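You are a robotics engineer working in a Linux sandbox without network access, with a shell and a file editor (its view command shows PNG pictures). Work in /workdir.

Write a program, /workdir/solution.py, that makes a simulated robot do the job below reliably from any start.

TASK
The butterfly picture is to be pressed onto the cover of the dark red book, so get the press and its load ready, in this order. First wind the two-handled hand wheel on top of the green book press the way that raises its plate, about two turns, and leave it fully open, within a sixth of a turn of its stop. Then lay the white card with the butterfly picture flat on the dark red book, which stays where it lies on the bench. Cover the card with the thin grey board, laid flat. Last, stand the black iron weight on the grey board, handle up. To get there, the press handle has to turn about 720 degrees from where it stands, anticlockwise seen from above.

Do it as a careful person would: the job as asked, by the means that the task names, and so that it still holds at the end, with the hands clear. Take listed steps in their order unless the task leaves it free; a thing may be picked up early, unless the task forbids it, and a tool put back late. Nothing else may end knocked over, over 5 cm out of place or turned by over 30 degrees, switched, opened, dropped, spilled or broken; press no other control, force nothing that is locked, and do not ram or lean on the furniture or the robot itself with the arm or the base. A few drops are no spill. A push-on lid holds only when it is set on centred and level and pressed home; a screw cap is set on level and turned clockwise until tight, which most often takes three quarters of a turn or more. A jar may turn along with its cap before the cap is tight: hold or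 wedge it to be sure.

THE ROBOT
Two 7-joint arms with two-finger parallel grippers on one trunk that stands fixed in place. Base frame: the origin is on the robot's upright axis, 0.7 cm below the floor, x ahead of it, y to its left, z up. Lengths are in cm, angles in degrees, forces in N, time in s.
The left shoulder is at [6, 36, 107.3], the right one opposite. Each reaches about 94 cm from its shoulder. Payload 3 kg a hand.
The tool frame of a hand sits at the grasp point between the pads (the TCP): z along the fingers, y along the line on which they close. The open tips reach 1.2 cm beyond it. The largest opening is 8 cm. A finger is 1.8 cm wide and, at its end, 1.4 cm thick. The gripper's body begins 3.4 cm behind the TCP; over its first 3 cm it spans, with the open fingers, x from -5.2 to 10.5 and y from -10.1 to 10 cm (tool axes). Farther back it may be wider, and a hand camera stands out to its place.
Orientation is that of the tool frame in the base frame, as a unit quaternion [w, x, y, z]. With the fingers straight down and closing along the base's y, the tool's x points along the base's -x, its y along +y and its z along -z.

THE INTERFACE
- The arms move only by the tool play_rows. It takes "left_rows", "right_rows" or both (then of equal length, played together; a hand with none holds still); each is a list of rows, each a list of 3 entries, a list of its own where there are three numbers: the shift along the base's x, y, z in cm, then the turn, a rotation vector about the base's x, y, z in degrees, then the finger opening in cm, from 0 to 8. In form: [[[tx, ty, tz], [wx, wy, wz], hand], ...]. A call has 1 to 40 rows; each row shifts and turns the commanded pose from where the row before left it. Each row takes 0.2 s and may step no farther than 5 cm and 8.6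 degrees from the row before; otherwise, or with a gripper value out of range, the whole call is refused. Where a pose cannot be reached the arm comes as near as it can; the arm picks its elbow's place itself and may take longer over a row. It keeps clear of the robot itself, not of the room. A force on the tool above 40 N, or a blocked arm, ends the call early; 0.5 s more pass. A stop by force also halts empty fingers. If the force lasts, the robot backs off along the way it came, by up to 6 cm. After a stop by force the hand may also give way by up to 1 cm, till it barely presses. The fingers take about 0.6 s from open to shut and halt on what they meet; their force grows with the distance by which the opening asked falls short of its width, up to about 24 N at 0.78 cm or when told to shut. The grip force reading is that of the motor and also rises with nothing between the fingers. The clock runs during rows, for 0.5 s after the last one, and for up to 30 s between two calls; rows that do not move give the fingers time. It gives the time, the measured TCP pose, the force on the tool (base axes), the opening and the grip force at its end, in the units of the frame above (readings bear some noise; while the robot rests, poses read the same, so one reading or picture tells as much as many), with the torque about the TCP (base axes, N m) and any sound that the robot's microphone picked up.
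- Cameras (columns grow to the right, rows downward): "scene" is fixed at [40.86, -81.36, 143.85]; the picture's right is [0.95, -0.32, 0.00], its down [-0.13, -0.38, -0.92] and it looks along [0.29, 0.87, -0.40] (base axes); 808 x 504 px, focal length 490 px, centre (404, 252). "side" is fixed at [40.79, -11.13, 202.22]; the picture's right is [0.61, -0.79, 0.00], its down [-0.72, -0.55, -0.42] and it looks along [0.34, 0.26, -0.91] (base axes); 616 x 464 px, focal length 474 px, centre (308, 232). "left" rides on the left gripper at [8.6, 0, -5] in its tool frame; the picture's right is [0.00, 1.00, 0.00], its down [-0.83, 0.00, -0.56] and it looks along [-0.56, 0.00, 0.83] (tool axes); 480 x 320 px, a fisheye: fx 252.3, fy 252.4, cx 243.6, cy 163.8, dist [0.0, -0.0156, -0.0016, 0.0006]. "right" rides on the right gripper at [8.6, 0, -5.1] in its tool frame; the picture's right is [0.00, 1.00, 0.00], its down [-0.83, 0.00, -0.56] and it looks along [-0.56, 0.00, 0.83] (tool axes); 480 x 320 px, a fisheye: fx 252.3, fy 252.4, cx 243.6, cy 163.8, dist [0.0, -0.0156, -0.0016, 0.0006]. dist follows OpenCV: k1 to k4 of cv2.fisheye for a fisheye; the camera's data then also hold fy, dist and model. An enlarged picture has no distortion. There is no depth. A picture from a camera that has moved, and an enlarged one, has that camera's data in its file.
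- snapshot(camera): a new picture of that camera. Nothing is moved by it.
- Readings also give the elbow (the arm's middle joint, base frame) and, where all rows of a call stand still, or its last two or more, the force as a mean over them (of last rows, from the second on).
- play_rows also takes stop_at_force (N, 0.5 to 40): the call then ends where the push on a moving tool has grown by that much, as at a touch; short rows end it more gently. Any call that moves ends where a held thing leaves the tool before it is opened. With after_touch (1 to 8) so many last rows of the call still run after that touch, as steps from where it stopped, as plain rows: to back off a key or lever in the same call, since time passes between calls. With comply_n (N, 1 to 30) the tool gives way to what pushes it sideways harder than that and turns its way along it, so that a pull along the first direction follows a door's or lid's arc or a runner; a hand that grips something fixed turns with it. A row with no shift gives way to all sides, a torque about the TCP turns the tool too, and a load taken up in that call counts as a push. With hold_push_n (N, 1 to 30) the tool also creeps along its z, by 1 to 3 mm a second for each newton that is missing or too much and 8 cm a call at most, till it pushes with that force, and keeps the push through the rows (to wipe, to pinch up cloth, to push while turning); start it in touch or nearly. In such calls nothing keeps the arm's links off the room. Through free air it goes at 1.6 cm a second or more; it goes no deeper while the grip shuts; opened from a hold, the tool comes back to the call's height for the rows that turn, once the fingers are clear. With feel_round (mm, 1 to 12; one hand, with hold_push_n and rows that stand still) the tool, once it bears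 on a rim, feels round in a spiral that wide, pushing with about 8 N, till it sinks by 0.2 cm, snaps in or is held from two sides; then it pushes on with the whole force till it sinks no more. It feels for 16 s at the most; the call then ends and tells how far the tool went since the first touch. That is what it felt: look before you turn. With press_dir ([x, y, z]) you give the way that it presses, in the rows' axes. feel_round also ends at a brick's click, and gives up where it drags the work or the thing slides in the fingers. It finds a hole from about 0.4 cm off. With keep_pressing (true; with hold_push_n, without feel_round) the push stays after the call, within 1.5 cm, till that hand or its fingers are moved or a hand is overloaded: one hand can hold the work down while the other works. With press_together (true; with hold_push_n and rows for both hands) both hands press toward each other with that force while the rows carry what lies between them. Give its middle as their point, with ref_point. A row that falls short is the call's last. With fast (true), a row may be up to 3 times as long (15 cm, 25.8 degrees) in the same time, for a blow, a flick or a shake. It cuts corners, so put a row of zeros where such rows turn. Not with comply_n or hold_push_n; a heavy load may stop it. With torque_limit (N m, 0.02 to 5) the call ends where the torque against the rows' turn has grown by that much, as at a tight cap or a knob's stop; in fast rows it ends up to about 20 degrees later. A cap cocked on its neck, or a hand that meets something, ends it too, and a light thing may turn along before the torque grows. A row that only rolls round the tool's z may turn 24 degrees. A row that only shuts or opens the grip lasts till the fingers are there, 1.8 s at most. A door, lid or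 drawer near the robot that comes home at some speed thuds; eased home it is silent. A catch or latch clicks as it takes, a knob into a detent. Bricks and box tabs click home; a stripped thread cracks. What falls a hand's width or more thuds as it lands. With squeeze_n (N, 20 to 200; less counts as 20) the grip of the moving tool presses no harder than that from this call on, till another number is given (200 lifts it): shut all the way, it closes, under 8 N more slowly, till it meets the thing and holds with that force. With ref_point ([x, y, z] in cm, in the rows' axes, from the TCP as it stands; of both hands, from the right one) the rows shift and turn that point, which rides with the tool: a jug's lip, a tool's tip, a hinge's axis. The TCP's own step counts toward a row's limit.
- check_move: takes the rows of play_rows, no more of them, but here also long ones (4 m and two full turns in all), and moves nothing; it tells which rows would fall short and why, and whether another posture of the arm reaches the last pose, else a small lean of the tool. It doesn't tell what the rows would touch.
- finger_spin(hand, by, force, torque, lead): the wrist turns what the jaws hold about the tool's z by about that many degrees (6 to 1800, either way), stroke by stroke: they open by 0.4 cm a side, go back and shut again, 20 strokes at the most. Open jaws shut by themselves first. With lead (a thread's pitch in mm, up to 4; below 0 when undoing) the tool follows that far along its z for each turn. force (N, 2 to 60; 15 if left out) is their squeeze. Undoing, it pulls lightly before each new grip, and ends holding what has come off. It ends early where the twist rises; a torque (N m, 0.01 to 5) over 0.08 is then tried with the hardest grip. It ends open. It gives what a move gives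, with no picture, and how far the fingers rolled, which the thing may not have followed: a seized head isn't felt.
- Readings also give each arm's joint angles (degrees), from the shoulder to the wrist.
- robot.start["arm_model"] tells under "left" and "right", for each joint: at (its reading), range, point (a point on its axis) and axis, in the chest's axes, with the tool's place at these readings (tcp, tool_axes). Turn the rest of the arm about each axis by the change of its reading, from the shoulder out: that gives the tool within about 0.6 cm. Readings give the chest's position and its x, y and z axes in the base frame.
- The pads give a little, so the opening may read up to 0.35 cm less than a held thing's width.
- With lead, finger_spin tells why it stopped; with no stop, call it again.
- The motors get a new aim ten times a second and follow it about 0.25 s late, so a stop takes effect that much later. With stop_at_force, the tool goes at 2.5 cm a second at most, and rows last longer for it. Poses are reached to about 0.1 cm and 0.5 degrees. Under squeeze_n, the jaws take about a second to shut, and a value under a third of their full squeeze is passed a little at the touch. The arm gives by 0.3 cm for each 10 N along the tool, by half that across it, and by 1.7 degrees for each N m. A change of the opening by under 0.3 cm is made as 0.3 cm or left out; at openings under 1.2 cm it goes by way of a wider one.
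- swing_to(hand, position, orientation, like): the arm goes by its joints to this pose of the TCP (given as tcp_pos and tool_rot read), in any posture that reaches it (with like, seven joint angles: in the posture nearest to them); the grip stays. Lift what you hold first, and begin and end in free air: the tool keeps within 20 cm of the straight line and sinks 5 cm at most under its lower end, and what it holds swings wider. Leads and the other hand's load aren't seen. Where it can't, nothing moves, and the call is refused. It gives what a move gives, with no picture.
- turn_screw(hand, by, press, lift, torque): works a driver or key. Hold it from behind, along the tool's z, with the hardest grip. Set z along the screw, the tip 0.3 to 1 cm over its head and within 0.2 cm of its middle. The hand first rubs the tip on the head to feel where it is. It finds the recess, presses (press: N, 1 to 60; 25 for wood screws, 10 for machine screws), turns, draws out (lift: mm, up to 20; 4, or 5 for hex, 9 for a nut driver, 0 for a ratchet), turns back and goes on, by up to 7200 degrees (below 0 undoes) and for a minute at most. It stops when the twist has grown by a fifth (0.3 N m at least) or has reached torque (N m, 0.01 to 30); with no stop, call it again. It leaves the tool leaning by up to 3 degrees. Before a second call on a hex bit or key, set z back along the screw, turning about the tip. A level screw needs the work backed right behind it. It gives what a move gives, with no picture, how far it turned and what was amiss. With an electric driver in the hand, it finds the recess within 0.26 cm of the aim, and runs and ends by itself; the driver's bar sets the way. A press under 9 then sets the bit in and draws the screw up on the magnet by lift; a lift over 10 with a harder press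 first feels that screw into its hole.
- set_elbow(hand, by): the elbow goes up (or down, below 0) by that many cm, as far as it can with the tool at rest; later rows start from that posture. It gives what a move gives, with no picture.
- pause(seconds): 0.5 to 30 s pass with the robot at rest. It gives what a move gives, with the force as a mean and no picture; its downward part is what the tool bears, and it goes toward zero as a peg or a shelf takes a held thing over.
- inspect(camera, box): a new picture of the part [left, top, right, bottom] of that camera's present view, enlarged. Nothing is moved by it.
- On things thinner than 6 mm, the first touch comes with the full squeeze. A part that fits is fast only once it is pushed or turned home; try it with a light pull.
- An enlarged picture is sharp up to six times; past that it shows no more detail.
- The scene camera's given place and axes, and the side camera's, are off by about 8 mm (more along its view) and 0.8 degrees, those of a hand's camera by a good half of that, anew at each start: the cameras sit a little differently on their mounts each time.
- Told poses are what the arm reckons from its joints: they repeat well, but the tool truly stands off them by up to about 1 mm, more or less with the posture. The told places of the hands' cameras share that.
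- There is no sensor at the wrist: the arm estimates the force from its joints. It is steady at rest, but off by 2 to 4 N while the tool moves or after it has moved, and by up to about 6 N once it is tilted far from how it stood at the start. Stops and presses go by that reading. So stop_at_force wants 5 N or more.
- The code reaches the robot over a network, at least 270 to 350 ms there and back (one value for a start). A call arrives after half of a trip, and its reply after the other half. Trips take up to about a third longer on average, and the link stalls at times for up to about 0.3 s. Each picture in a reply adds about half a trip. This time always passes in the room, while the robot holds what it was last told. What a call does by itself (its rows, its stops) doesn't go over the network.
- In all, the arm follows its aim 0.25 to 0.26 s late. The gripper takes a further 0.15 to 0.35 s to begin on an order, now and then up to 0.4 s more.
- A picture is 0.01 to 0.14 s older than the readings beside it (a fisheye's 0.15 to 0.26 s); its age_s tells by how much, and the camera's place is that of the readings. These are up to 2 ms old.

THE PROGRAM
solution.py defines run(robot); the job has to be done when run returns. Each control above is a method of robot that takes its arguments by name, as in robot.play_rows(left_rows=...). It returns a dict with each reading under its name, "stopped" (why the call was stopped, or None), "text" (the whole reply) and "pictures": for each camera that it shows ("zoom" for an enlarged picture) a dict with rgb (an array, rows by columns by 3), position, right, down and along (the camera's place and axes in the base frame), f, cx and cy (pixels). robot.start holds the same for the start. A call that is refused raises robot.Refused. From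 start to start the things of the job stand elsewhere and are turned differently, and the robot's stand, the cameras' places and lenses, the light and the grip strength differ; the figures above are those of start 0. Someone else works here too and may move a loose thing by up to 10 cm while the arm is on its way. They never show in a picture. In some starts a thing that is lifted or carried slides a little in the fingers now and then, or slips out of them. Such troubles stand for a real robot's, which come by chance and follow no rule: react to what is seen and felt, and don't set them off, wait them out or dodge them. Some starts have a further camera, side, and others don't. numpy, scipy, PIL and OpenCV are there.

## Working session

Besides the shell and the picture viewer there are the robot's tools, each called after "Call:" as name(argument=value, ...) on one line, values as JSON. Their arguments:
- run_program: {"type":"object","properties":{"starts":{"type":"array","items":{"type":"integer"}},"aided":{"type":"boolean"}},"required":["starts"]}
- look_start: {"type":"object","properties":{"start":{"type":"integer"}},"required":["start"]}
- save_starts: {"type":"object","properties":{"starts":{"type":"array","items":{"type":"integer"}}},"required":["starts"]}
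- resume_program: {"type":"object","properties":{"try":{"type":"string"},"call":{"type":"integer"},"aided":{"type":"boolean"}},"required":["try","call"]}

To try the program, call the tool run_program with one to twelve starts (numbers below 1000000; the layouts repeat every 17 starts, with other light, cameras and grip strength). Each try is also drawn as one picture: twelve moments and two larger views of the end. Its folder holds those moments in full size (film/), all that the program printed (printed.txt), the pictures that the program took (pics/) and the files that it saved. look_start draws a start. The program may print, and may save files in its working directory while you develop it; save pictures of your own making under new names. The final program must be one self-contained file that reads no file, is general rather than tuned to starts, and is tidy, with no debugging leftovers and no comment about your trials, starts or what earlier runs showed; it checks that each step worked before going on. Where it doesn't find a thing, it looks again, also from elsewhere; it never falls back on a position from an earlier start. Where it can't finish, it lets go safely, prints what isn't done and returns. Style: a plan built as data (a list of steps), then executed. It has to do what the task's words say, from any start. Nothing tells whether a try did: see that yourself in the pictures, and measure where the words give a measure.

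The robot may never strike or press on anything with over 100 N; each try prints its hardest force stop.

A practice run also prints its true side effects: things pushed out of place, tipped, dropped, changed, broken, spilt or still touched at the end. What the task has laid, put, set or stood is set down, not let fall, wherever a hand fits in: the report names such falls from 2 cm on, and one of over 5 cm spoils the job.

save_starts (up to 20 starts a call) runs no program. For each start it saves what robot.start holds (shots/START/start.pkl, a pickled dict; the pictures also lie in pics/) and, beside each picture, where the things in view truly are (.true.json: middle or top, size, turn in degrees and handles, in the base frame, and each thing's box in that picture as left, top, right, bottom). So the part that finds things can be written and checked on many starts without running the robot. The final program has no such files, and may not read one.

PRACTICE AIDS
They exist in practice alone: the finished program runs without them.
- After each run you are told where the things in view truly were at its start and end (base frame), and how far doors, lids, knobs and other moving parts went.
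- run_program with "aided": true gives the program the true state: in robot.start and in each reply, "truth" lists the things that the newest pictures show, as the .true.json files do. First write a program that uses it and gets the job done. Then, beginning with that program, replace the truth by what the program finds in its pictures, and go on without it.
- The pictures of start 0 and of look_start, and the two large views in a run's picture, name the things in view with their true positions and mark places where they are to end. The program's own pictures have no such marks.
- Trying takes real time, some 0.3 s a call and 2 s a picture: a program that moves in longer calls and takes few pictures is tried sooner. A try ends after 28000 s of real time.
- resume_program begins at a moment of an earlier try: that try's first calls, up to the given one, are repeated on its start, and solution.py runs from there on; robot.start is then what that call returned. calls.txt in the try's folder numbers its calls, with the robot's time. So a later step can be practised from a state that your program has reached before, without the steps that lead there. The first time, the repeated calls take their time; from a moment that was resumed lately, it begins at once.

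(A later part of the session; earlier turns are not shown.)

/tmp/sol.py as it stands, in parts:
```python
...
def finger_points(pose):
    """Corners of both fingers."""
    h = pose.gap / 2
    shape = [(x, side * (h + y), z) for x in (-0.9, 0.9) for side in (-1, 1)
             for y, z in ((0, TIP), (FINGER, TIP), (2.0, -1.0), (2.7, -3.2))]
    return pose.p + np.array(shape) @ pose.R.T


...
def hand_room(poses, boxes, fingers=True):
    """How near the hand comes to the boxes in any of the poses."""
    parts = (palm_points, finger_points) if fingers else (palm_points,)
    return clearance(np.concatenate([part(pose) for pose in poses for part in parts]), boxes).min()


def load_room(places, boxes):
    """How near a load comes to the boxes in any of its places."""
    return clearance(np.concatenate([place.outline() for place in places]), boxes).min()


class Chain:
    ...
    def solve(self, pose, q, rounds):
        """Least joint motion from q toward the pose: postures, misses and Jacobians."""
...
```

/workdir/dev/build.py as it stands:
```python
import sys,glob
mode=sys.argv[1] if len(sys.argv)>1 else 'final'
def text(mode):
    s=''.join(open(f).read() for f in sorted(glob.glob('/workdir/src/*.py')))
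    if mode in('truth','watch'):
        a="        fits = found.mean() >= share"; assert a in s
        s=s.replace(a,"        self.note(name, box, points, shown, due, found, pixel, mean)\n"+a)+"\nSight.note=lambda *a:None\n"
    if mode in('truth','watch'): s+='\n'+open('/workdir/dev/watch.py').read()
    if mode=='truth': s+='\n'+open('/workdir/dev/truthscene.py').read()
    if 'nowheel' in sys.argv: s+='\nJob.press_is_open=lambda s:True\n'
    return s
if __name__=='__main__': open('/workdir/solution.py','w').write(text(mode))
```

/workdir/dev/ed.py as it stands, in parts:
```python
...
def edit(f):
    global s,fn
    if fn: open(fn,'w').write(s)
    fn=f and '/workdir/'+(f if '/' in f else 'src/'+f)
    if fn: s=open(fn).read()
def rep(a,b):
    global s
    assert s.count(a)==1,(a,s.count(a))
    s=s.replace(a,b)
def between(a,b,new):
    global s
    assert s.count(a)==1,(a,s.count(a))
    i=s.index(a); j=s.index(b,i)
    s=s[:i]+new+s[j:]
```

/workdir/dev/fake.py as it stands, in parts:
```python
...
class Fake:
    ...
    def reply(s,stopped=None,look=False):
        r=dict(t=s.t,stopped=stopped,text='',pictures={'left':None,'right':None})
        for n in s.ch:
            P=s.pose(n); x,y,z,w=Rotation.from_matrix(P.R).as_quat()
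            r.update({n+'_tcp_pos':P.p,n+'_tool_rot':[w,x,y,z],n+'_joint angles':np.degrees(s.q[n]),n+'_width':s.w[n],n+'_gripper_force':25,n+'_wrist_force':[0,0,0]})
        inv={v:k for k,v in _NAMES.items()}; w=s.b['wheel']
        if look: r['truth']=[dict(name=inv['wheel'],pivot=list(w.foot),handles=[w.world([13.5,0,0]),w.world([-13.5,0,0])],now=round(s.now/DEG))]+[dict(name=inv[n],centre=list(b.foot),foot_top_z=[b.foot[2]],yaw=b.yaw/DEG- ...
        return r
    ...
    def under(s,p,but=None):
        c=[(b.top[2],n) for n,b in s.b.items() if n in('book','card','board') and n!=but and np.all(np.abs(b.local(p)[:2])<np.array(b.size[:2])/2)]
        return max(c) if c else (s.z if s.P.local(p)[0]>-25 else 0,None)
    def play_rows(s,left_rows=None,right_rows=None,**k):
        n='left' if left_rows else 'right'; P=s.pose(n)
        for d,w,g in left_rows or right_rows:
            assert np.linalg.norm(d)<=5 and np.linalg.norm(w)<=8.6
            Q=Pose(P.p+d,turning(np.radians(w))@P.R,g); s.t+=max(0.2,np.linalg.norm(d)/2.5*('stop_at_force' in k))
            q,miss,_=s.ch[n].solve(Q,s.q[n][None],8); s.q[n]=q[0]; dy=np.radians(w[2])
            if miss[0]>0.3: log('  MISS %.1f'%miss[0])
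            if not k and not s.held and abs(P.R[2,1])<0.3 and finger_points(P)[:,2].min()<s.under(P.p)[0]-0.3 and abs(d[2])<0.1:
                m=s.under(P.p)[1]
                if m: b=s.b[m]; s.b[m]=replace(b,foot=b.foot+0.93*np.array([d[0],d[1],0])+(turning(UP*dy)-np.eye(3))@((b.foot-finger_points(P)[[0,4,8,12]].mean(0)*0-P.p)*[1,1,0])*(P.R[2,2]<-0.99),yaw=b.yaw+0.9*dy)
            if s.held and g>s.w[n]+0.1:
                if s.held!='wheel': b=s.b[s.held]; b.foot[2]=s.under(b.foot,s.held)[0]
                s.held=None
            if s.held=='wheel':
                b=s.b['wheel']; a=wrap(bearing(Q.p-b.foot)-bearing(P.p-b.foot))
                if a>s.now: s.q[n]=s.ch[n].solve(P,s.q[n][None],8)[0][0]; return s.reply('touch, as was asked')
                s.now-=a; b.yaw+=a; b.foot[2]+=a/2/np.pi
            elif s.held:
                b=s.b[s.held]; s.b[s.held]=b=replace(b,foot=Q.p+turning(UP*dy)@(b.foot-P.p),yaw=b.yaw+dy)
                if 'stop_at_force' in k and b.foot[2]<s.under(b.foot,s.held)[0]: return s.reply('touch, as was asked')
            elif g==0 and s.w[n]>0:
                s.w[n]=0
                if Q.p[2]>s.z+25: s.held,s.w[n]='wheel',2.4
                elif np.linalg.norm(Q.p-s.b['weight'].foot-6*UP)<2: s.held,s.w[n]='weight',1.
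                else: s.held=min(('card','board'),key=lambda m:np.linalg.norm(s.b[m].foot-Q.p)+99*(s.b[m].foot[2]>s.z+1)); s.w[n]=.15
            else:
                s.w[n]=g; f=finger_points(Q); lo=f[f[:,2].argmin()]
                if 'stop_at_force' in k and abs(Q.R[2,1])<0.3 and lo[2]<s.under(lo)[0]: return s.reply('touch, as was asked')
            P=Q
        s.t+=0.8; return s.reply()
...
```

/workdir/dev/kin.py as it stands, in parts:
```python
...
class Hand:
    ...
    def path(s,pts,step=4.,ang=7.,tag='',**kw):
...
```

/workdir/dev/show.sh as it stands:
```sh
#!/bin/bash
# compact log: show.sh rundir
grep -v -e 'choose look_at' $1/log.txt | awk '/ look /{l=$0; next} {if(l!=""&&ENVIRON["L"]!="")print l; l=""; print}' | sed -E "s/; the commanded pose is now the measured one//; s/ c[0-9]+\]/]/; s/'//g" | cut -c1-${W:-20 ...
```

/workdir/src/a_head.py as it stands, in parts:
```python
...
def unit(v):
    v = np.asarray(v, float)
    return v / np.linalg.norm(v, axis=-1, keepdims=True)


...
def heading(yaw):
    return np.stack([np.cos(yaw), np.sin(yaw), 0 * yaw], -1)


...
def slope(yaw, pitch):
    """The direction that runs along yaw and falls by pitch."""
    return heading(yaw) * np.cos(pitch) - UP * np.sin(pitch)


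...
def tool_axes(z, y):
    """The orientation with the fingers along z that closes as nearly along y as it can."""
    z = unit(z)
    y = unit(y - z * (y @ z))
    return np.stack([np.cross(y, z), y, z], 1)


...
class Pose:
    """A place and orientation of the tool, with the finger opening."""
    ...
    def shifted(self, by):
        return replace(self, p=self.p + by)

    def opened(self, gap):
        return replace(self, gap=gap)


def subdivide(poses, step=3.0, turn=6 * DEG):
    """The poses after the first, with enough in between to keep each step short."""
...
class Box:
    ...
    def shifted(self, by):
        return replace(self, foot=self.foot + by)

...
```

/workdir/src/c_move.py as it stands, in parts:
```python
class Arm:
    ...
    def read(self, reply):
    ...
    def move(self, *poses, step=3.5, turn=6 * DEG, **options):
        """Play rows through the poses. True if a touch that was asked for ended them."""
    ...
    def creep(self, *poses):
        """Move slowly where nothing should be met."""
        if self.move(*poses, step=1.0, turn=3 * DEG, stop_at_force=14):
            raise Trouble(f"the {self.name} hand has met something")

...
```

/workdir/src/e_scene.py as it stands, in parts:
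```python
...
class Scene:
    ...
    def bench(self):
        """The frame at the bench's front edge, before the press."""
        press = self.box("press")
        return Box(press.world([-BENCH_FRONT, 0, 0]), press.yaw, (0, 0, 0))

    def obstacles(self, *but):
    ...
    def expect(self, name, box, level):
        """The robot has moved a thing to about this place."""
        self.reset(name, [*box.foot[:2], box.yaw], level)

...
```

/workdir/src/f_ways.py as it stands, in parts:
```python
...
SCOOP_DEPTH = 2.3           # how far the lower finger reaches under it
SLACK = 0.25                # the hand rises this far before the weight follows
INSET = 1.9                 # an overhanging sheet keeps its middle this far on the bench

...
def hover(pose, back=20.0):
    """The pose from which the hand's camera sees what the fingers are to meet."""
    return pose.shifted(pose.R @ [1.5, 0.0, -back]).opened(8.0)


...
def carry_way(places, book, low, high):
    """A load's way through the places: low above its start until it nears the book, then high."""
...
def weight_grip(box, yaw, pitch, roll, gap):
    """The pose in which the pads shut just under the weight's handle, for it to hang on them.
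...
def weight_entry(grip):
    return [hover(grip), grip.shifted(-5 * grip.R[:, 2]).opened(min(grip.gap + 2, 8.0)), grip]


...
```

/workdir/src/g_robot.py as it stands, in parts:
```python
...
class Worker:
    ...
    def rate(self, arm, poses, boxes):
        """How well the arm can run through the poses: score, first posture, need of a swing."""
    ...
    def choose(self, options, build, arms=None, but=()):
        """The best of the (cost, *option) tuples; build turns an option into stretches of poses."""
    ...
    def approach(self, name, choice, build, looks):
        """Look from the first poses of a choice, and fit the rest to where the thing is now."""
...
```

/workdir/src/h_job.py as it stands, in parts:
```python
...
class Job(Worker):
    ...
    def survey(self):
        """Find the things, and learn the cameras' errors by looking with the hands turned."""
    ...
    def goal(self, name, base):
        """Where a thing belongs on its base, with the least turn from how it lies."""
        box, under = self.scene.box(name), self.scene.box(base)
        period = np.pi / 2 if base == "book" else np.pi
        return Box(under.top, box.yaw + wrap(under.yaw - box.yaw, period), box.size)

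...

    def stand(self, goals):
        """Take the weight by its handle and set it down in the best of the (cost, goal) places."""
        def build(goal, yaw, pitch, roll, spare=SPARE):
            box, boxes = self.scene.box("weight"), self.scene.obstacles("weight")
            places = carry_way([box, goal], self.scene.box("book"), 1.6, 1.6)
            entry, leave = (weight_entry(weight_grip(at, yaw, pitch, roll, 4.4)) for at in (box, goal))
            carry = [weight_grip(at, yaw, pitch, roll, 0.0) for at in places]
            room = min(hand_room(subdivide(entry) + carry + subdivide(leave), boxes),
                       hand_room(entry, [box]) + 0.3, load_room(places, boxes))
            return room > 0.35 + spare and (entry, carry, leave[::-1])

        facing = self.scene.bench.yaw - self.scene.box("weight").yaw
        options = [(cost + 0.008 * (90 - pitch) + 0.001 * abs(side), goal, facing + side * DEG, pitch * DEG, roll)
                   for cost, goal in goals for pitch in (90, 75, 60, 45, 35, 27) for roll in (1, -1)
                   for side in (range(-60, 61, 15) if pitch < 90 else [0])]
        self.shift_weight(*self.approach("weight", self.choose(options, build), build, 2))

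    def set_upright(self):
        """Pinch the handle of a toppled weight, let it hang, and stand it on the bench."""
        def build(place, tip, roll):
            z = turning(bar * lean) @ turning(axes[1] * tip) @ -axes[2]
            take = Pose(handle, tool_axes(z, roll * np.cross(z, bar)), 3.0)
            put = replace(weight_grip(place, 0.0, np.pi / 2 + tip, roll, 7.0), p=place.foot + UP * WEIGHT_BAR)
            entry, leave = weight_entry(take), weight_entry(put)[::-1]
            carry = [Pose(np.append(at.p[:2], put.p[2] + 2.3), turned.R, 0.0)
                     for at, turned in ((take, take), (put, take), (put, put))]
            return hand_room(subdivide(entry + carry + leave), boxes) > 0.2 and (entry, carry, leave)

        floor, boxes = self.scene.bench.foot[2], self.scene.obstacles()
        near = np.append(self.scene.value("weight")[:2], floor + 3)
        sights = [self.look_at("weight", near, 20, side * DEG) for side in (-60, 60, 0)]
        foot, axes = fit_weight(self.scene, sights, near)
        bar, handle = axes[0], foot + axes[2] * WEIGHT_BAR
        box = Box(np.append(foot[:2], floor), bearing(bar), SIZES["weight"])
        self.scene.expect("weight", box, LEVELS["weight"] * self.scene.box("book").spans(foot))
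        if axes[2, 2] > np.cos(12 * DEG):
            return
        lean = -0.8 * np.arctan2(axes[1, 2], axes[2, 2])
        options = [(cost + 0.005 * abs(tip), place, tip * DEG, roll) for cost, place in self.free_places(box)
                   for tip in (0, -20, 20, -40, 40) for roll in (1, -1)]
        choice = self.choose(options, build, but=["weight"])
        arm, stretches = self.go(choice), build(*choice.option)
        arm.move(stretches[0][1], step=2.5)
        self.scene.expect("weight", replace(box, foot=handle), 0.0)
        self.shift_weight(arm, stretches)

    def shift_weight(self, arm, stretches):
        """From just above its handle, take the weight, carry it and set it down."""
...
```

```bash
cd /workdir/dev && python - <<'E'
s=open('fake.py').read()
s=s.replace("finger_points(P)[:,2].min()<s.under(P.p)[0]-0.3 and abs(d[2])<0.1","finger_points(P)[:,2].min()<s.under(P.p)[0]+0.05 and abs(d[2])<0.05")
s=s.replace("""                if 'stop_at_force' in k and abs(Q.R[2,1])<0.3 and lo[2]<s.under(lo)[0]: return s.reply('touch, as was asked')
""","""                if abs(Q.R[2,1])<0.3 and lo[2]<s.under(lo)[0]-0.03 and d[2]<-0.05 and not (0<g<=4.4 and Q.p[2]>lo[2] and np.linalg.norm(Q.p-s.b['weight'].foot-6*UP)<2):
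                    Q=Q.shifted(UP*(s.under(lo)[0]-0.03-lo[2])); s.q[n]=s.ch[n].solve(Q,s.q[n][None],8)[0][0]
                    if 'stop_at_force' in k: return s.reply('touch, as was asked')
""")
open('fake.py','w').write(s)
E
export OMP_NUM_THREADS=1; (timeout 500 python fake.py 0 0 1 2 3 4 5 6 7 8 > /tmp/a.txt 2>&1 &  timeout 500 python fake.py 0 9 10 11 12 13 14 15 16 > /tmp/b.txt 2>&1; wait); cut -c1-250 /tmp/a.txt /tmp/b.txt
```

```text
0 cpu 10 t 490 calls 233 slides 4 swings 4 miss 0 min score 0.75 []
1 cpu 83 t 503 calls 258 slides 4 swings 7 miss 0 min score 0.2 ['Not done: stand the weight on the board; take the hands clear', 'stand the weight on the board: neither arm can get there']
2 cpu 21 t 494 calls 234 slides 3 swings 7 miss 0 min score 0.21 []
3 cpu 24 t 503 calls 245 slides 5 swings 10 miss 0 min score -0.07 []
4 cpu 10 t 498 calls 234 slides 4 swings 4 miss 0 min score 0.72 []
5 cpu 10 t 495 calls 238 slides 4 swings 6 miss 0 min score 0.64 []
6 cpu 10 t 492 calls 233 slides 4 swings 4 miss 0 min score 0.73 []
7 cpu 47 t 545 calls 257 slides 5 swings 10 miss 0 min score 0.01 []
8 cpu 27 t 516 calls 246 slides 4 swings 11 miss 0 min score -0.16 []
9 cpu 77 t 481 calls 250 slides 4 swings 4 miss 0 min score 0.48 ['Not done: stand the weight on the board; take the hands clear', 'stand the weight on the board: neither arm can get there']
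10 cpu 25 t 520 calls 245 slides 4 swings 8 miss 0 min score 0.34 []
11 cpu 12 t 493 calls 236 slides 4 swings 6 miss 0 min score 0.32 []
12 cpu 10 t 493 calls 234 slides 4 swings 4 miss 0 min score 0.4 []
13 cpu 13 t 482 calls 230 slides 4 swings 5 miss 0 min score 0.27 []
14 cpu 41 t 523 calls 248 slides 5 swings 13 miss 0 min score 0.0 []
15 cpu 18 t 483 calls 232 slides 4 swings 6 miss 0 min score 0.25 []
16 cpu 93 t 489 calls 250 slides 4 swings 4 miss 0 min score 0.33 ['Not done: stand the weight on the board; take the hands clear', 'stand the weight on the board: neither arm can get there']
```

```bash
cd /workdir/dev; for i in 1 9 16; do grep -e 'look' /tmp/f/log_0_$i.txt | grep weight | tail -1 | cut -c1-260; done; grep -h "choose stand" /tmp/f/log_0_*.txt | sort | uniq | cut -c1-150 | grep -v None; for r in ../runs/020_start35 ../runs/020_start43 ../runs/018_start16; do grep -h "choose stand" $r/log.txt | cut -c1-150; done; grep -n "def weight_grip" -A8 ../runs/020_start20/solution.py;  grep -n "def stand" -A32 ../runs/020_start20/solution.py
```

```text
[224 t475 c26]  look right board(16.76 -29.32 3.55 90.0) book(16.99 -29.19 0.00 -0.0) card(16.76 -29.19 3.40 90.0) weight(37.73 -36.17 0.00 -89.0) wheel(25.00 0.00 31.50 89.7)now 0 turned 720
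[216 t452 c17]  look right board(13.00 -33.40 3.55 -88.6) book(13.23 -33.27 0.00 1.4) card(13.00 -33.28 3.40 -88.6) weight(38.81 -35.56 0.00 44.4) wheel(25.00 0.00 31.50 89.7)now 0 turned 720
[217 t462 c214]  look right board(17.40 -32.29 3.55 -84.4) book(17.86 -32.25 0.00 5.6) card(17.63 -32.27 3.40 -84.4) weight(29.83 -49.54 0.00 73.6) wheel(25.00 0.00 31.50 89.8)now 0 turned 720
[215 t449 c135]  choose stand ('0.83', 'right', '', '(8.78 -30.42 3.80 87.7) 0.76 1.31 1')
[216 t453 c10]  choose stand ('0.78', 'right', '', '(16.64 -28.33 3.80 -89.8) 2.34 1.31 1')
[216 t453 c168]  choose stand ('0.78', 'right', '', '(11.96 -30.46 3.80 89.7) -2.37 1.31 -1')
[217 t451 c194]  choose stand ('0.86', 'right', '', '(16.77 -30.04 3.80 89.5) 1.32 1.31 1')
[219 t463 c123]  choose stand ('0.83', 'right', '', '(16.62 -30.41 3.80 -89.5) 2.43 1.31 1')
[220 t459 c114]  choose stand ('0.79', 'right', '', '(13.64 -31.28 3.80 -88.3) 0.07 1.31 1')
[220 t468 c148]  choose stand ('0.85', 'right', '', '(16.61 -29.51 3.80 -89.5) 1.11 1.31 1')
[221 t464 c112]  choose stand ('0.32', 'right', '', '(16.58 -29.75 3.80 0.3) 0.15 1.05 -1')
[223 t465 c158]  choose stand ('0.96', 'right', '', '(16.55 -29.73 3.80 -89.9) 2.23 1.57 1')
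[230 t474 c138]  choose stand ('0.94', 'right', '', '(16.84 -29.18 3.80 -89.6) 0.48 1.57 -1')
[230 t489 c101]  choose stand ('0.87', 'right', '', '(25.46 -33.25 3.80 -85.2) 1.68 1.31 1')
[231 t485 c242]  choose stand ('0.79', 'left', '', '(21.86 -29.83 3.80 -80.9) 3.25 1.57 1')
[234 t489 c176]  choose stand ('0.64', 'left', '', '(16.75 -29.30 3.80 0.4) -0.06 0.79 1')
[240 t510 c215]  choose stand ('0.62', 'left', 'swing 77', '(16.59 -29.62 3.80 -0.2) -1.55 1.31 1')
[228 t554 c25]  choose stand ('0.85', 'right', '', '1.53 1.05 1 -0.02')
[230 t564 c24]  choose stand ('0.48', 'right', 'swing 98', '-0.53 0.79 -1 0.80')
[217 t530 c27]  choose stand ('0.83', 'right', '', '-1.28 1.05 1 0.38')
949:def weight_grip(box, yaw, pitch, roll, gap):
950-    """The pose that pinches the weight's handle; yaw counts from the handle's direction."""
951-    z = slope(box.yaw + yaw, pitch)
952-    R = tool_axes(z, roll * np.cross(z, heading(box.yaw)))
953-    return Pose(box.foot + UP * WEIGHT_BAR + 0.2 * z, R, gap)
954-
955-
956-def wheel_grip(wheel, angle, yaw, pitch, gap):
957-    """The pose that holds the brass grip at this bearing from the wheel's axis."""
1429:    def stand(self, name, base):
1430-        """Take the weight by its handle and set it down on the middle of its base."""
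1431-        def build(yaw, pitch, roll, turn, spare=SPARE):
1432-            box, boxes = self.scene.box(name), self.scene.obstacles(name)
1433-            goal = Box(self.scene.box(base).top, box.yaw + turn, box.size)
1434-            places = carry_way([box, goal], self.scene.box("book"), 1.5, 1.5)
1435-            take, put = (weight_grip(at, yaw, pitch, roll, 3.8) for at in (box, goal))
1436-            carry = [weight_grip(at, yaw, pitch, roll, 0.0) for at in places]
1437-            entry, leave = ([hover(pose), pose.shifted(-5 * pose.R[:, 2]).opened(6.0), pose] for pose in (take, put))
1438-            if min(hand_room(subdivide(entry), boxes + [box]), hand_room(carry, boxes),
1439-                   hand_room(subdivide(leave), boxes + [goal]), load_room(places, boxes)) < 0.35 + spare:
1440-                return None
1441-            self.landing = goal
1442-            return entry, carry, leave[::-1]
1443-
1444-        box, bench = self.find(name), self.scene.bench
1445-        square = self.goal(name, base).yaw - box.yaw
1446-        turns = [(0.0, square), (0.1, square - np.sign(square) * np.pi),
1447-                 (0.15, wrap(square, np.pi / 2)), (0.2, 0.0), (0.25, 0.6), (0.25, -0.6)]
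1448-        options = [(cost + 0.005 * (90 - pitch) + 0.001 * (abs(side) + abs(turn) / DEG),
1449-                    bench.yaw + side * DEG - box.yaw, pitch * DEG, roll, turn)
1450-                   for pitch in (90, 75, 60, 45, 35, 27) for roll in (1, -1) for cost, turn in turns
1451-                   for side in (range(-60, 61, 15) if pitch < 90 else [0])]
1452-        arm, (entry, carry, leave) = self.approach(name, self.choose(options, build), build, 2)
1453-        arm.creep(entry[2])
1454-        self.scene.expect(name, self.scene.box(name), 0.0)
1455-        self.carry(arm, name, carry)
1456-        if not arm.lower(arm.pose.p[2] - leave[0].p[2] + 1.0):
1457-            raise Trouble(f"the {name} did not meet the {base}")
1458-        arm.loaded = False
1459-        self.scene.expect(name, self.landing, LEVELS[name])
1460-        arm.set_gap(3.8)
1461-        arm.move(leave[1], step=0.8)
```

```bash
cd /workdir/dev; cat > /tmp/dbg.py <<'E'
import sys; i=int(sys.argv[1]); sys.argv=['x']; sys.path.insert(0,'/workdir/dev')
import fake; from fake import *
f=Fake(i,0); job=Job(Spy(f)); job.survey(); sc=job.scene
sc.expect('card',job.goal('card','book'),LEVELS['card']); sc.expect('board',job.goal('board','card'),LEVELS['board'])
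box=sc.box('weight'); goal=job.goal('weight','board'); boxes=sc.obstacles('weight'); print(fake._bx(box),fake._bx(goal),[fake._bx(c) for c in sc.clutter])
for pitch in (90,75,60,45):
  for side in (-30,0,30):
    for roll in (1,-1):
        yaw=sc.bench.yaw-box.yaw+side*DEG
        places = carry_way([box, goal], sc.box("book"), 1.6, 1.6)
        entry, leave = (weight_entry(weight_grip(at, yaw, pitch*DEG, roll, 4.4)) for at in (box, goal))
        carry = [weight_grip(at, yaw, pitch*DEG, roll, 0.0) for at in places]
        print(pitch,side,roll,np.array([hand_room(subdivide(entry),boxes),hand_room(carry,boxes),hand_room(subdivide(leave),boxes),hand_room(entry,[box]),load_room(places,boxes)]),'%.2f'%job.rate(job.arms[1],entry+carry+leave[::-1],sc.obstacles())[0])
E
export OMP_NUM_THREADS=1; python /tmp/dbg.py 1
```

```text
(37.73 -36.17 0.00 -89.0) (16.99 -29.19 3.80 90.0) ['(44.50 -50.00 0.00 0.0)', '(18.00 -69.90 0.00 0.0)']
90 -30 1 [1.32 1.72 4.88 1.1  3.65] -inf
90 -30 -1 [ 4.22 -0.02  3.5   1.1   3.65] -inf
90 0 1 [1.32 1.72 4.88 1.1  3.65] -inf
90 0 -1 [ 4.22 -0.02  3.5   1.1   3.65] -inf
90 30 1 [1.32 1.72 4.88 1.1  3.65] -inf
90 30 -1 [ 4.22 -0.02  3.5   1.1   3.65] -inf
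75 -30 1 [2.99 3.35 3.3  0.46 3.65] -inf
75 -30 -1 [ 2.99 -0.8   2.08  0.46  3.65] -inf
75 0 1 [1.78 2.29 4.05 0.52 3.65] -inf
75 0 -1 [3.01 0.57 4.05 0.52 3.65] -inf
75 30 1 [0.93 0.97 3.94 0.46 3.65] -inf
75 30 -1 [2.85 1.76 3.94 0.46 3.65] -inf
60 -30 1 [ 0.34  1.86  2.08 -0.46  3.65] 0.49
60 -30 -1 [ 0.16 -1.16  1.25 -0.46  3.65] 0.21
60 0 1 [ 0.37  1.97  3.44 -0.36  3.65] 1.00
60 0 -1 [ 0.37  0.57  3.44 -0.36  3.65] 0.81
60 30 1 [ 0.82  0.82  3.22 -0.48  3.65] 1.00
60 30 -1 [ 1.1   2.3   3.22 -0.48  3.65] 0.98
45 -30 1 [ 0.09 -0.7   1.5  -1.02  3.65] -inf
45 -30 -1 [-1.97 -1.31  0.19 -1.02  3.65] -inf
45 0 1 [-0.36 -0.44  1.76 -0.69  3.65] 1.00
45 0 -1 [-0.36 -0.44  1.76 -0.69  3.65] 0.04
45 30 1 [ 0.38  0.32  1.48 -1.01  3.65] 0.65
45 30 -1 [ 0.5   0.32  1.48 -1.01  3.65] 0.61
```

```bash
cd /workdir/dev && python - <<'E'
from ed import *
edit('f_ways.py')
rep('''SLACK = 0.25                # the hand rises this far before the weight follows
''','''HOOK, PINCH = 2.6, 1.3      # the finger tips beyond the weight's handle, in its two grips
''')
between('def weight_grip','def wheel_grip','''def weight_grip(box, yaw, pitch, roll, depth, gap):
    """The pose that holds the weight's handle; yaw counts from the handle's direction.

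    At the depth HOOK the pads shut just under the handle, so that it hangs on them.
    """
    bar, z = heading(box.yaw), slope(box.yaw + yaw, pitch)
    R = tool_axes(z, roll * np.cross(z, bar))
    under = unit(z - bar * (z @ bar))
    ledge = R @ [np.clip(-9 * under @ R[:, 0], -0.9, 0.9), 0.0, TIP - PAD]
    return Pose(box.foot + UP * WEIGHT_BAR + (depth - PAD) * under - ledge, R, gap)


def weight_entry(grip):
    """The way into a grip on the weight's handle, with the fingers narrowing as they go."""
    return [hover(grip)] + [grip.shifted(-back * grip.R[:, 2]).opened(min(grip.gap + wider, 8.0))
                            for back, wider in ((5.0, 2.5), (1.0, 0.0), (0.0, 0.0))]


''')
edit(None)
E
sed -n '/def weight_entry/,$p' ../src/f_ways.py; cat ed.py
```

```text
def weight_entry(grip):
    """The way into a grip on the weight's handle, with the fingers narrowing as they go."""
    return [hover(grip)] + [grip.shifted(-back * grip.R[:, 2]).opened(min(grip.gap + wider, 8.0))
                            for back, wider in ((5.0, 2.5), (1.0, 0.0), (0.0, 0.0))]


def wheel_grip(wheel, angle, yaw, pitch, gap):
    """The pose that holds the brass grip at this bearing from the wheel's axis."""
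    return Pose(wheel.foot + heading(angle) * WHEEL_RADIUS + UP * (GRIP_TOP - 1.3),
                leaning(yaw, pitch), gap)
fn=None
def edit(f):
    global s,fn
    if fn: open(fn,'w').write(s)
    fn=f and '/workdir/'+(f if '/' in f else 'src/'+f)
    if fn: s=open(fn).read()
def rep(a,b):
    global s
    assert s.count(a)==1,(a,s.count(a))
    s=s.replace(a,b)
def between(a,b,new):
    global s
    assert s.count(a)==1,(a,s.count(a))
    i=s.index(a); j=s.index(b,i)
    s=s[:i]+new+s[j:]
```

```bash
cd /workdir/dev && python - <<'E'
from ed import *
edit('h_job.py')
between('    def stand(self, goals):','    def set_upright','''    def stand(self, goals):
        """Take the weight by its handle and set it down in the best of the (cost, goal) places."""
        def build(goal, yaw, pitch, roll, depth, gap, spare=SPARE):
            box, boxes = self.scene.box("weight"), self.scene.obstacles("weight")
            entry, leave = (weight_entry(weight_grip(at, yaw, pitch, roll, depth, gap))
                            for at in (box, goal))
            if hand_room(entry, [box]) < 0.12 or hand_room(entry + leave, boxes) < 0.35 + spare:
                return None
            for low in (1.6, 5.4):
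                places = carry_way([box, goal], self.scene.box("book"), low, 1.6)
                carry = [weight_grip(at, yaw, pitch, roll, depth, 0.0) for at in places]
                if min(hand_room(carry, boxes), load_room(places, boxes)) > 0.35 + spare:
                    return entry, carry, leave[::-1]
            return None

        facing = self.scene.bench.yaw - self.scene.box("weight").yaw
        grips = ((0.0, HOOK, 3.6), (0.08, HOOK, 2.0), (0.5, PINCH, 3.0))
        options = [(cost + risk + 0.008 * (90 - pitch) + 0.001 * abs(side),
                    goal, facing + side * DEG, pitch * DEG, roll, depth, gap)
                   for (cost, goal), (risk, depth, gap), roll in product(goals, grips, (1, -1))
                   for pitch in (90, 78, 68, 58, 47, 36, 27)
                   for side in (range(-60, 61, 15) if pitch < 90 else [0])]
        self.shift_weight(*self.approach("weight", self.choose(options, build), build, 2))

''')
rep("weight_grip(place, 0.0, np.pi / 2 + tip, roll, 7.0)","weight_grip(place, 0.0, np.pi / 2 + tip, roll, PINCH, 7.0)")
rep("arm.creep(entry[2])\n        self.carry(arm, \"weight\"","arm.creep(*entry[2:])\n        self.carry(arm, \"weight\"")
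rep('''        arm.move(leave[1], step=0.8)
        arm.move(leave[2])
''','''        arm.move(*leave[1:-1], step=0.8)
        arm.move(leave[-1])
''')
edit(None)
E
cat > all.sh <<'E'
#!/bin/bash
cd /workdir/dev; export OMP_NUM_THREADS=1
timeout 560 python fake.py $1 0 1 2 3 4 5 6 7 8 > /tmp/a.txt 2>&1 &
timeout 560 python fake.py $1 9 10 11 12 13 14 15 16 > /tmp/b.txt 2>&1; wait; cut -c1-250 /tmp/a.txt /tmp/b.txt
E
chmod +x all.sh; ./all.sh 0; for i in $(seq 0 16); do grep -h "choose stand" /tmp/f/log_0_$i.txt | cut -d']' -f2 | cut -c15-150; done
```

```text
0 cpu 10 t 490 calls 233 slides 4 swings 4 miss 0 min score 0.75 []
1 cpu 15 t 507 calls 239 slides 4 swings 7 miss 0 min score 0.2 []
2 cpu 21 t 494 calls 234 slides 3 swings 7 miss 0 min score 0.21 []
3 cpu 24 t 503 calls 245 slides 5 swings 10 miss 0 min score -0.07 []
4 cpu 10 t 498 calls 234 slides 4 swings 4 miss 0 min score 0.72 []
5 cpu 10 t 495 calls 238 slides 4 swings 6 miss 0 min score 0.64 []
6 cpu 10 t 492 calls 233 slides 4 swings 4 miss 0 min score 0.73 []
7 cpu 45 t 545 calls 257 slides 5 swings 10 miss 0 min score 0.01 []
8 cpu 28 t 516 calls 246 slides 4 swings 11 miss 0 min score -0.16 []
9 cpu 20 t 482 calls 231 slides 4 swings 4 miss 0 min score 0.08 []
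10 cpu 25 t 520 calls 245 slides 4 swings 8 miss 0 min score 0.34 []
11 cpu 12 t 500 calls 237 slides 4 swings 6 miss 0 min score 0.55 []
12 cpu 10 t 493 calls 234 slides 4 swings 4 miss 0 min score 0.4 []
13 cpu 12 t 479 calls 229 slides 4 swings 5 miss 0 min score 0.27 []
14 cpu 39 t 519 calls 249 slides 5 swings 13 miss 0 min score 0.0 []
15 cpu 17 t 483 calls 232 slides 4 swings 6 miss 0 min score 0.25 []
16 cpu 22 t 493 calls 232 slides 4 swings 4 miss 0 min score 0.33 []
 ('0.81', 'right', '', '(16.64 -28.33 3.80 -89.8) 2.34 1.36 1 2.60 3.60')
 ('0.74', 'right', '', '(16.76 -29.32 3.80 90.0) 1.55 1.19 1 2.60 2.00')
 ('0.82', 'right', '', '(13.64 -31.28 3.80 -88.3) 0.07 1.36 1 2.60 3.60')
 ('0.94', 'right', '', '(16.84 -29.18 3.80 -89.6) 0.48 1.57 -1 2.60 3.60')
 ('0.88', 'right', '', '(16.61 -29.51 3.80 -89.5) 1.11 1.36 1 2.60 3.60')
 ('0.96', 'right', '', '(16.55 -29.73 3.80 -89.9) 2.23 1.57 1 2.60 3.60')
 ('0.81', 'right', '', '(11.96 -30.46 3.80 89.7) -2.37 1.36 -1 2.60 3.60')
 ('0.64', 'left', 'swing 80', '(16.59 -29.62 3.80 -0.2) -1.55 1.36 1 2.60 3.60')
 ('0.79', 'left', '', '(21.86 -29.83 3.80 -80.9) 3.25 1.57 1 2.60 3.60')
 ('0.08', 'right', '', '(13.00 -33.40 3.80 -88.6) 2.63 0.82 1 1.30 3.00')
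 ('0.89', 'right', '', '(25.46 -33.25 3.80 -85.2) 1.68 1.36 1 2.60 3.60')
 ('0.55', 'right', '', '(16.58 -29.75 3.80 0.3) 0.15 1.01 1 2.60 3.60')
 ('0.85', 'right', '', '(16.62 -30.41 3.80 -89.5) 2.43 1.36 1 2.60 3.60')
 ('0.85', 'right', '', '(8.78 -30.42 3.80 87.7) 0.76 1.36 1 2.60 3.60')
 ('0.60', 'left', '', '(16.75 -29.30 3.80 0.4) -0.06 1.01 -1 2.60 3.60')
 ('0.89', 'right', '', '(16.77 -30.04 3.80 89.5) 1.32 1.36 1 2.60 3.60')
 ('0.65', 'right', '', '(17.40 -32.29 3.80 -84.4) 2.64 1.19 1 2.60 3.60')
```

```bash
cd /workdir/dev; python - <<'E'
s=open('/tmp/dbg.py').read()
s=s[:s.index('for pitch')]+'''
for pitch in (68,58,47,36):
  for side in range(-60,61,15):
    for roll in (1,-1):
        yaw=sc.bench.yaw-box.yaw+side*DEG
        places = carry_way([box, goal], sc.box("book"), 5.4, 1.6)
        entry, leave = (weight_entry(weight_grip(at, yaw, pitch*DEG, roll, 2.6,2.0)) for at in (box, goal))
        carry = [weight_grip(at, yaw, pitch*DEG, roll, 2.6,0.0) for at in places]
        r=job.rate(job.arms[1],entry,sc.obstacles())[0]
        if r>-9: print(pitch,side,roll,np.array([hand_room(subdivide(entry),boxes),hand_room(carry,boxes),hand_room(subdivide(leave),boxes),hand_room(entry,[box]),load_room(places,boxes)]),'%.2f'%r)
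'''
open('/tmp/dbg.py','w').write(s)
E
export OMP_NUM_THREADS=1; python /tmp/dbg.py 9
```

```text
(38.81 -35.56 0.00 44.4) (13.23 -33.27 3.80 -88.6) ['(44.50 -50.00 0.00 0.0)', '(18.00 -69.90 0.00 0.0)']
47 15 1 [ 1.18  4.66  3.06 -0.31  5.4 ] 0.36
47 15 -1 [ 1.18  4.66  3.06 -0.31  5.4 ] -0.17
36 0 1 [-0.04  1.96  0.36 -0.34  5.4 ] 0.43
36 0 -1 [-0.04  1.96  0.36 -0.34  5.4 ] 0.26
36 15 1 [ 0.75  2.75  1.15 -0.4   5.4 ] 0.47
36 15 -1 [ 0.75  2.75  1.15 -0.4   5.4 ] 0.12
36 30 1 [-0.29  3.02  1.44 -0.21  5.4 ] 0.58
36 30 -1 [-0.29  4.1   2.99 -0.21  5.4 ] 0.55
36 45 1 [-1.33  0.87  1.22  0.37  5.4 ] 0.20
36 45 -1 [-1.33  0.87  4.17  0.37  5.4 ] -0.13
```

```bash
cd /workdir/dev && python - <<'E'
from ed import *
edit('h_job.py')
rep("grips = ((0.0, HOOK, 3.6), (0.08, HOOK, 2.0), (0.5, PINCH, 3.0))","grips = ((0.0, HOOK, 3.6), (0.08, HOOK, 2.0), (0.3, HOOK - 0.55, 2.0), (0.5, PINCH, 3.0))")
rep("if hand_room(entry, [box]) < 0.12 or","if hand_room(entry, [box]) < 0.05 + spare / 3 or")
edit(None)
E
export OMP_NUM_THREADS=1; python fake.py 0 9 1 | cut -c1-200;  grep -h "choose stand" /tmp/f/log_0_9.txt; python build.py watch nowheel
```

```text
9 cpu 19 t 482 calls 231 slides 4 swings 4 miss 0 min score -0.2 []
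1 cpu 16 t 507 calls 239 slides 4 swings 7 miss 0 min score 0.2 []
[216 t452 c20]  choose stand ('-0.20', 'right', '', '(13.00 -33.40 3.80 -88.6) 2.63 0.82 1 2.05 2.00')
```

Call:
run_program(starts=[9,1,39], aided=true)

```text
start 9: the program ran to its end; ended at 496 s after 201 calls; force stops 0; side effects: iron weight on the floor; waste bin was pushed out of place; iron weight was dropped, not set down; picture: runs/026_start9/film.png
truly, at the start (base frame, cm): press handle middle [79.7, 25.9, 110.0], turned to 720.0 degrees (shut 0.0, open 2340.0); mounted butterfly drawing middle [60.8, 17.6, 82.7], turned 91.0 degrees; red book middle [68.3, -7.5, 84.4], turned 92.0 degrees; cover board middle [66.2, -21.4, 82.8], turned 91.0 degrees; iron weight middle [93.9, -9.5, 86.5], turned -135.0 degrees
truly, at the end (base frame, cm): press handle middle [79.7, 25.9, 110.0], turned to 720.0 degrees (shut 0.0, open 2340.0); mounted butterfly drawing middle [67.8, -7.5, 86.1], turned 92.0 degrees; red book middle [68.3, -7.5, 84.4], turned 92.0 degrees; cover board middle [68.0, -7.5, 86.3], turned -179.0 degrees; iron weight middle [6.2, -110.1, 4.5], turned -136.0 degrees
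truly, parts that move: press handle turns from 0 (shut) to 2340 (open) degrees: 720 at the start, 720 to 720 on the way, 720 at the end; press platen slides from 0 (shut) to 65 (open) mm: 20 at the start, 20 to 20 on the way, 20 at the end; left bench drawer slides from 0 (shut) to 320 (open) mm: 0 at the start, 0 to 0 on the way, 0 at the end; right bench drawer slides from 0 (shut) to 320 (open) mm: 0 at the start, 0 to 0 on the way, 0 at the end
Done: find the press and its load
Done: wind the press fully open
Done: lay the card on the book
cover the card with the board: the board is not seen where it was
Done: cover the card with the board
stand the weight on the board: the weight is not in the hand
stand the weight on the board: the weight is not to be seen
Not done: stand the weight on the board; take the hands clear

start 1: the program ran to its end; ended at 289 s after 122 calls; force stops 0; side effects: none; picture: runs/026_start1/film.png
truly, at the start (base frame, cm): press handle middle [81.9, 15.7, 109.9], turned to 720.0 degrees (shut 0.0, open 2340.0); mounted butterfly drawing middle [62.5, 6.2, 82.6], turned 87.0 degrees; red book middle [70.9, -12.5, 84.2], turned 84.0 degrees; cover board middle [60.8, -34.7, 82.7], turned -97.0 degrees; iron weight middle [90.8, -21.6, 86.4], turned -95.0 degrees
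truly, at the end (base frame, cm): press handle middle [81.9, 15.7, 109.9], turned to 720.0 degrees (shut 0.0, open 2340.0); mounted butterfly drawing middle [70.6, -12.4, 86.0], turned 84.0 degrees; red book middle [70.9, -12.5, 84.2], turned 84.0 degrees; cover board middle [70.6, -12.5, 86.2], turned -5.0 degrees; iron weight middle [70.5, -12.3, 90.2], turned -94.0 degrees
truly, parts that move: press handle turns from 0 (shut) to 2340 (open) degrees: 720 at the start, 720 to 720 on the way, 720 at the end; press platen slides from 0 (shut) to 65 (open) mm: 20 at the start, 20 to 20 on the way, 20 at the end; left bench drawer slides from 0 (shut) to 320 (open) mm: 0 at the start, 0 to 0 on the way, 0 at the end; right bench drawer slides from 0 (shut) to 320 (open) mm: 0 at the start, 0 to 0 on the way, 0 at the end
Done: find the press and its load
Done: wind the press fully open
Done: lay the card on the book
Done: cover the card with the board
stand the weight on the board: the weight has moved
Done: stand the weight on the board
Done: take the hands clear

start 39: the program ran to its end; ended at 246 s after 107 calls; force stops 0; side effects: none; picture: runs/026_start39/film.png
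truly, at the start (base frame, cm): press handle middle [82.6, 16.3, 108.9], turned to 720.0 degrees (shut 0.0, open 2340.0); mounted butterfly drawing middle [62.7, 18.7, 81.6], turned 96.0 degrees; red book middle [72.0, -12.6, 83.2], turned 85.0 degrees; cover board middle [57.8, -29.8, 81.7], turned 173.0 degrees; iron weight middle [72.1, -35.8, 85.4], turned -133.0 degrees
truly, at the end (base frame, cm): press handle middle [82.6, 16.3, 108.9], turned to 720.0 degrees (shut 0.0, open 2340.0); mounted butterfly drawing middle [71.5, -12.6, 85.0], turned 85.0 degrees; red book middle [72.0, -12.6, 83.2], turned 85.0 degrees; cover board middle [71.5, -12.5, 85.2], turned 175.0 degrees; iron weight middle [71.6, -12.4, 89.1], turned -95.0 degrees
truly, parts that move: press handle turns from 0 (shut) to 2340 (open) degrees: 720 at the start, 720 to 720 on the way, 720 at the end; press platen slides from 0 (shut) to 65 (open) mm: 20 at the start, 20 to 20 on the way, 20 at the end; left bench drawer slides from 0 (shut) to 320 (open) mm: 27.6 at the start, 27.6 to 27.6 on the way, 27.6 at the end; right bench drawer slides from 0 (shut) to 320 (open) mm: 0 at the start, 0 to 0 on the way, 0 at the end
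Done: find the press and its load
Done: wind the press fully open
Done: lay the card on the book
Done: cover the card with the board
Done: stand the weight on the board
Done: take the hands clear
```

```bash
cd /workdir; L=1 W=230 dev/show.sh runs/026_start9 | cut -c1-220 | tail -70
```

```text
[100 t250]  look right board(16.81 -32.35 3.55 -80.3)e[0.06 0.06 -0.02 0.3] weight(38.86 -35.73 0.00 44.6)e[0.15 0.03 -0.07 0.2]
[100 t250] slide board (16.81 -32.35 3.55 -80.3) -> (12.94 -33.41 3.55 -89.3)
[100 t250]  choose slide (0.96, right, , 1.00 0.00 0.01 1.50 1 6.50)
[106 t263]  look right board(16.85 -32.32 3.55 -80.4)e[0.10 0.09 -0.02 0.3]
[106 t263]  touched board -0.00
[107 t266]  dragged [2.7 1.1 5.4] z 0.02
[112 t278]  look right board(12.88 -33.46 3.55 -89.7)e[0.01 0.01 -0.01 -0.1] weight(38.81 -35.73 0.00 44.7)e[0.07 0.03 -0.06 0.3]
[112 t278] stand
[112 t278]  choose stand (-0.70, right, swing 136, (12.88 -33.46 3.80 -89.7) -0.52 0.82 -1 2.05 2.00)
[119 t293]  look right weight(38.79 -35.69 0.00 44.7)e[0.04 0.07 -0.06 0.4]
[123 t306]  carried weight 0.0 21.7 [  1.    2.1 -13.7] to (12.91 -33.33 3.80 90.0)
[128 t316]  look right board(12.90 -33.43 3.55 -89.8)e[0.01 0.06 0.01 -0.2] book(13.14 -33.41 0.00 1.0)e[-0.05 0.08 -0.04 -0.3]
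[128 t316]   MISSED weight 37
[130 t322]  look right board(12.90 -33.44 3.55 -89.8)e[0.01 0.05 0.01 -0.1] book(13.15 -33.40 0.00 1.0)e[-0.05 0.09 -0.04 -0.3]
[130 t322]   MISSED weight 38
[132 t325]  look right board(12.91 -33.44 3.55 -89.8)e[0.02 0.05 0.01 -0.2] book(13.15 -33.41 0.00 1.0)e[-0.04 0.08 -0.04 -0.4]
[132 t325]   MISSED weight 39
[134 t330]  look right board(12.91 -33.46 3.55 -89.7)e[0.02 0.03 0.01 -0.1] book(13.16 -33.41 0.00 1.0)e[-0.04 0.08 -0.04 -0.4]
[134 t330]   MISSED weight 40
[136 t334]  look right board(12.91 -33.46 3.55 -89.7)e[0.02 0.03 0.01 -0.1] book(13.16 -33.41 0.00 1.0)e[-0.03 0.08 -0.04 -0.4]
[136 t334]   MISSED weight 41
[138 t338]  look right board(12.90 -33.44 3.55 -89.7)e[0.01 0.04 0.01 -0.1] book(13.15 -33.40 0.00 1.0)e[-0.04 0.08 -0.04 -0.4]
[138 t338]   MISSED weight 42
[140 t342]  look right board(12.90 -33.46 3.55 -89.7)e[-0.01 0.04 0.01 -0.1] book(13.15 -33.41 0.00 1.0)e[-0.06 0.09 -0.04 -0.4]
[140 t342]   MISSED weight 43
[144 t351]  look left board(12.91 -33.47 3.55 -89.7)e[-0.00 0.03 0.01 -0.1] book(13.16 -33.42 0.00 1.0)e[-0.06 0.09 -0.04 -0.4]
[144 t351]   MISSED weight 44
[147 t358]  look right board(12.91 -33.48 3.55 -89.7)e[-0.01 0.03 0.01 -0.1]
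[147 t358]   MISSED weight 45
[149 t364]  look right board(12.91 -33.47 3.55 -89.7)e[0.01 0.03 0.01 -0.1] book(13.16 -33.42 0.00 1.0)e[-0.05 0.08 -0.04 -0.4]
[149 t364]   MISSED weight 46
[151 t367]  look right board(12.91 -33.48 3.55 -89.7)e[0.00 0.02 0.01 -0.1] book(13.16 -33.43 0.00 1.0)e[-0.05 0.08 -0.04 -0.4]
[151 t367]   MISSED weight 47
[153 t373]  look right board(12.91 -33.47 3.55 -89.7)e[-0.00 0.03 0.01 -0.1] book(13.16 -33.43 0.00 1.0)e[-0.05 0.08 -0.04 -0.4]
[153 t373]   MISSED weight 48
[155 t377]  look right board(12.91 -33.47 3.55 -89.7)e[-0.00 0.03 0.01 -0.1] book(13.16 -33.43 0.00 1.0)e[-0.05 0.08 -0.04 -0.4]
[155 t377]   MISSED weight 49
[155 t377]  fit [ 12.13 -28.05  10.13] tilt 68 euler [ 16.22 -64.54 -29.84] (true, array([ 12.26, -29.3 ,  21.04]), 2, np.float64(-170.5897057784938)) 50
[155 t377]  choose set_upright (-0.03, right, swing 128, (15.53 -49.04 0.00 16.2) 0.00 1)
[157 t384]   SOUND [heard: thud]
[158 t386]   SOUND [heard: thud]
[158 t386]   swing err 7
[163 t396] TROUBLE weigh_down the weight is not in the hand
[173 t421]  look left board(12.91 -33.48 3.55 -89.7)e[-0.00 0.03 0.01 -0.1] book(13.17 -33.43 0.00 1.0)e[-0.05 0.08 -0.04 -0.4]
[173 t421]   MISSED weight 50
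[175 t426]  look left board(12.92 -33.48 3.55 -89.7)e[0.00 0.03 0.01 -0.1] book(13.17 -33.43 0.00 1.0)e[-0.05 0.08 -0.04 -0.4]
[175 t426]   MISSED weight 51
[177 t431]  look left board(12.92 -33.48 3.55 -89.7)e[0.01 0.03 0.01 -0.1] book(13.17 -33.43 0.00 1.0)e[-0.04 0.08 -0.04 -0.4]
[177 t431]   MISSED weight 52
[180 t439]  look right board(12.92 -33.48 3.55 -89.7)e[0.01 0.03 0.01 -0.1] book(13.17 -33.43 0.00 1.0)e[-0.04 0.08 -0.04 -0.4]
[180 t439]   MISSED weight 53
[182 t443]  look right board(12.92 -33.48 3.55 -89.7)e[0.01 0.03 0.01 -0.1] book(13.17 -33.43 0.00 1.0)e[-0.04 0.08 -0.04 -0.4]
[182 t443]   MISSED weight 54
[184 t448]  look right board(12.92 -33.47 3.55 -89.7)e[0.01 0.03 0.01 -0.1] book(13.17 -33.43 0.00 1.0)e[-0.04 0.08 -0.04 -0.4]
[184 t448]   MISSED weight 55
[187 t456]  look left board(12.92 -33.49 3.55 -89.7)e[0.01 0.02 0.01 -0.1] book(13.17 -33.43 0.00 1.0)e[-0.04 0.08 -0.04 -0.4]
[187 t456]   MISSED weight 56
[190 t464]  look right board(12.93 -33.48 3.55 -89.7)e[0.01 0.03 0.01 -0.1] book(13.17 -33.43 0.00 1.0)e[-0.04 0.08 -0.04 -0.4]
[190 t464]   MISSED weight 57
[192 t470]  look right board(12.93 -33.49 3.55 -89.7)e[0.01 0.02 0.01 -0.1] book(13.17 -33.43 0.00 1.0)e[-0.04 0.08 -0.04 -0.4]
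[192 t470]   MISSED weight 58
[194 t474]  look right board(12.93 -33.49 3.55 -89.7)e[0.00 0.02 0.01 -0.1] book(13.17 -33.43 0.00 1.0)e[-0.05 0.08 -0.04 -0.4]
[194 t474]   MISSED weight 59
[196 t480]  look right board(12.93 -33.49 3.55 -89.7)e[0.00 0.02 0.01 -0.1] book(13.17 -33.43 0.00 1.0)e[-0.05 0.08 -0.04 -0.4]
[196 t480]   MISSED weight 60
[198 t484]  look right board(12.93 -33.49 3.55 -89.7)e[0.01 0.01 0.01 -0.1] book(13.17 -33.43 0.00 1.0)e[-0.05 0.08 -0.04 -0.4]
[198 t484]   MISSED weight 61
[198 t484] TROUBLE weigh_down the weight is not to be seen
[201 t496] TRUE card[ 0.5  -0.02  3.4 ]-90/0 board[-0.01 -0.2   0.1 ]-1/0 weight[101.51 -63.58 -85.5 ]-47/0 wheel 720.0
[201 t496] end
```

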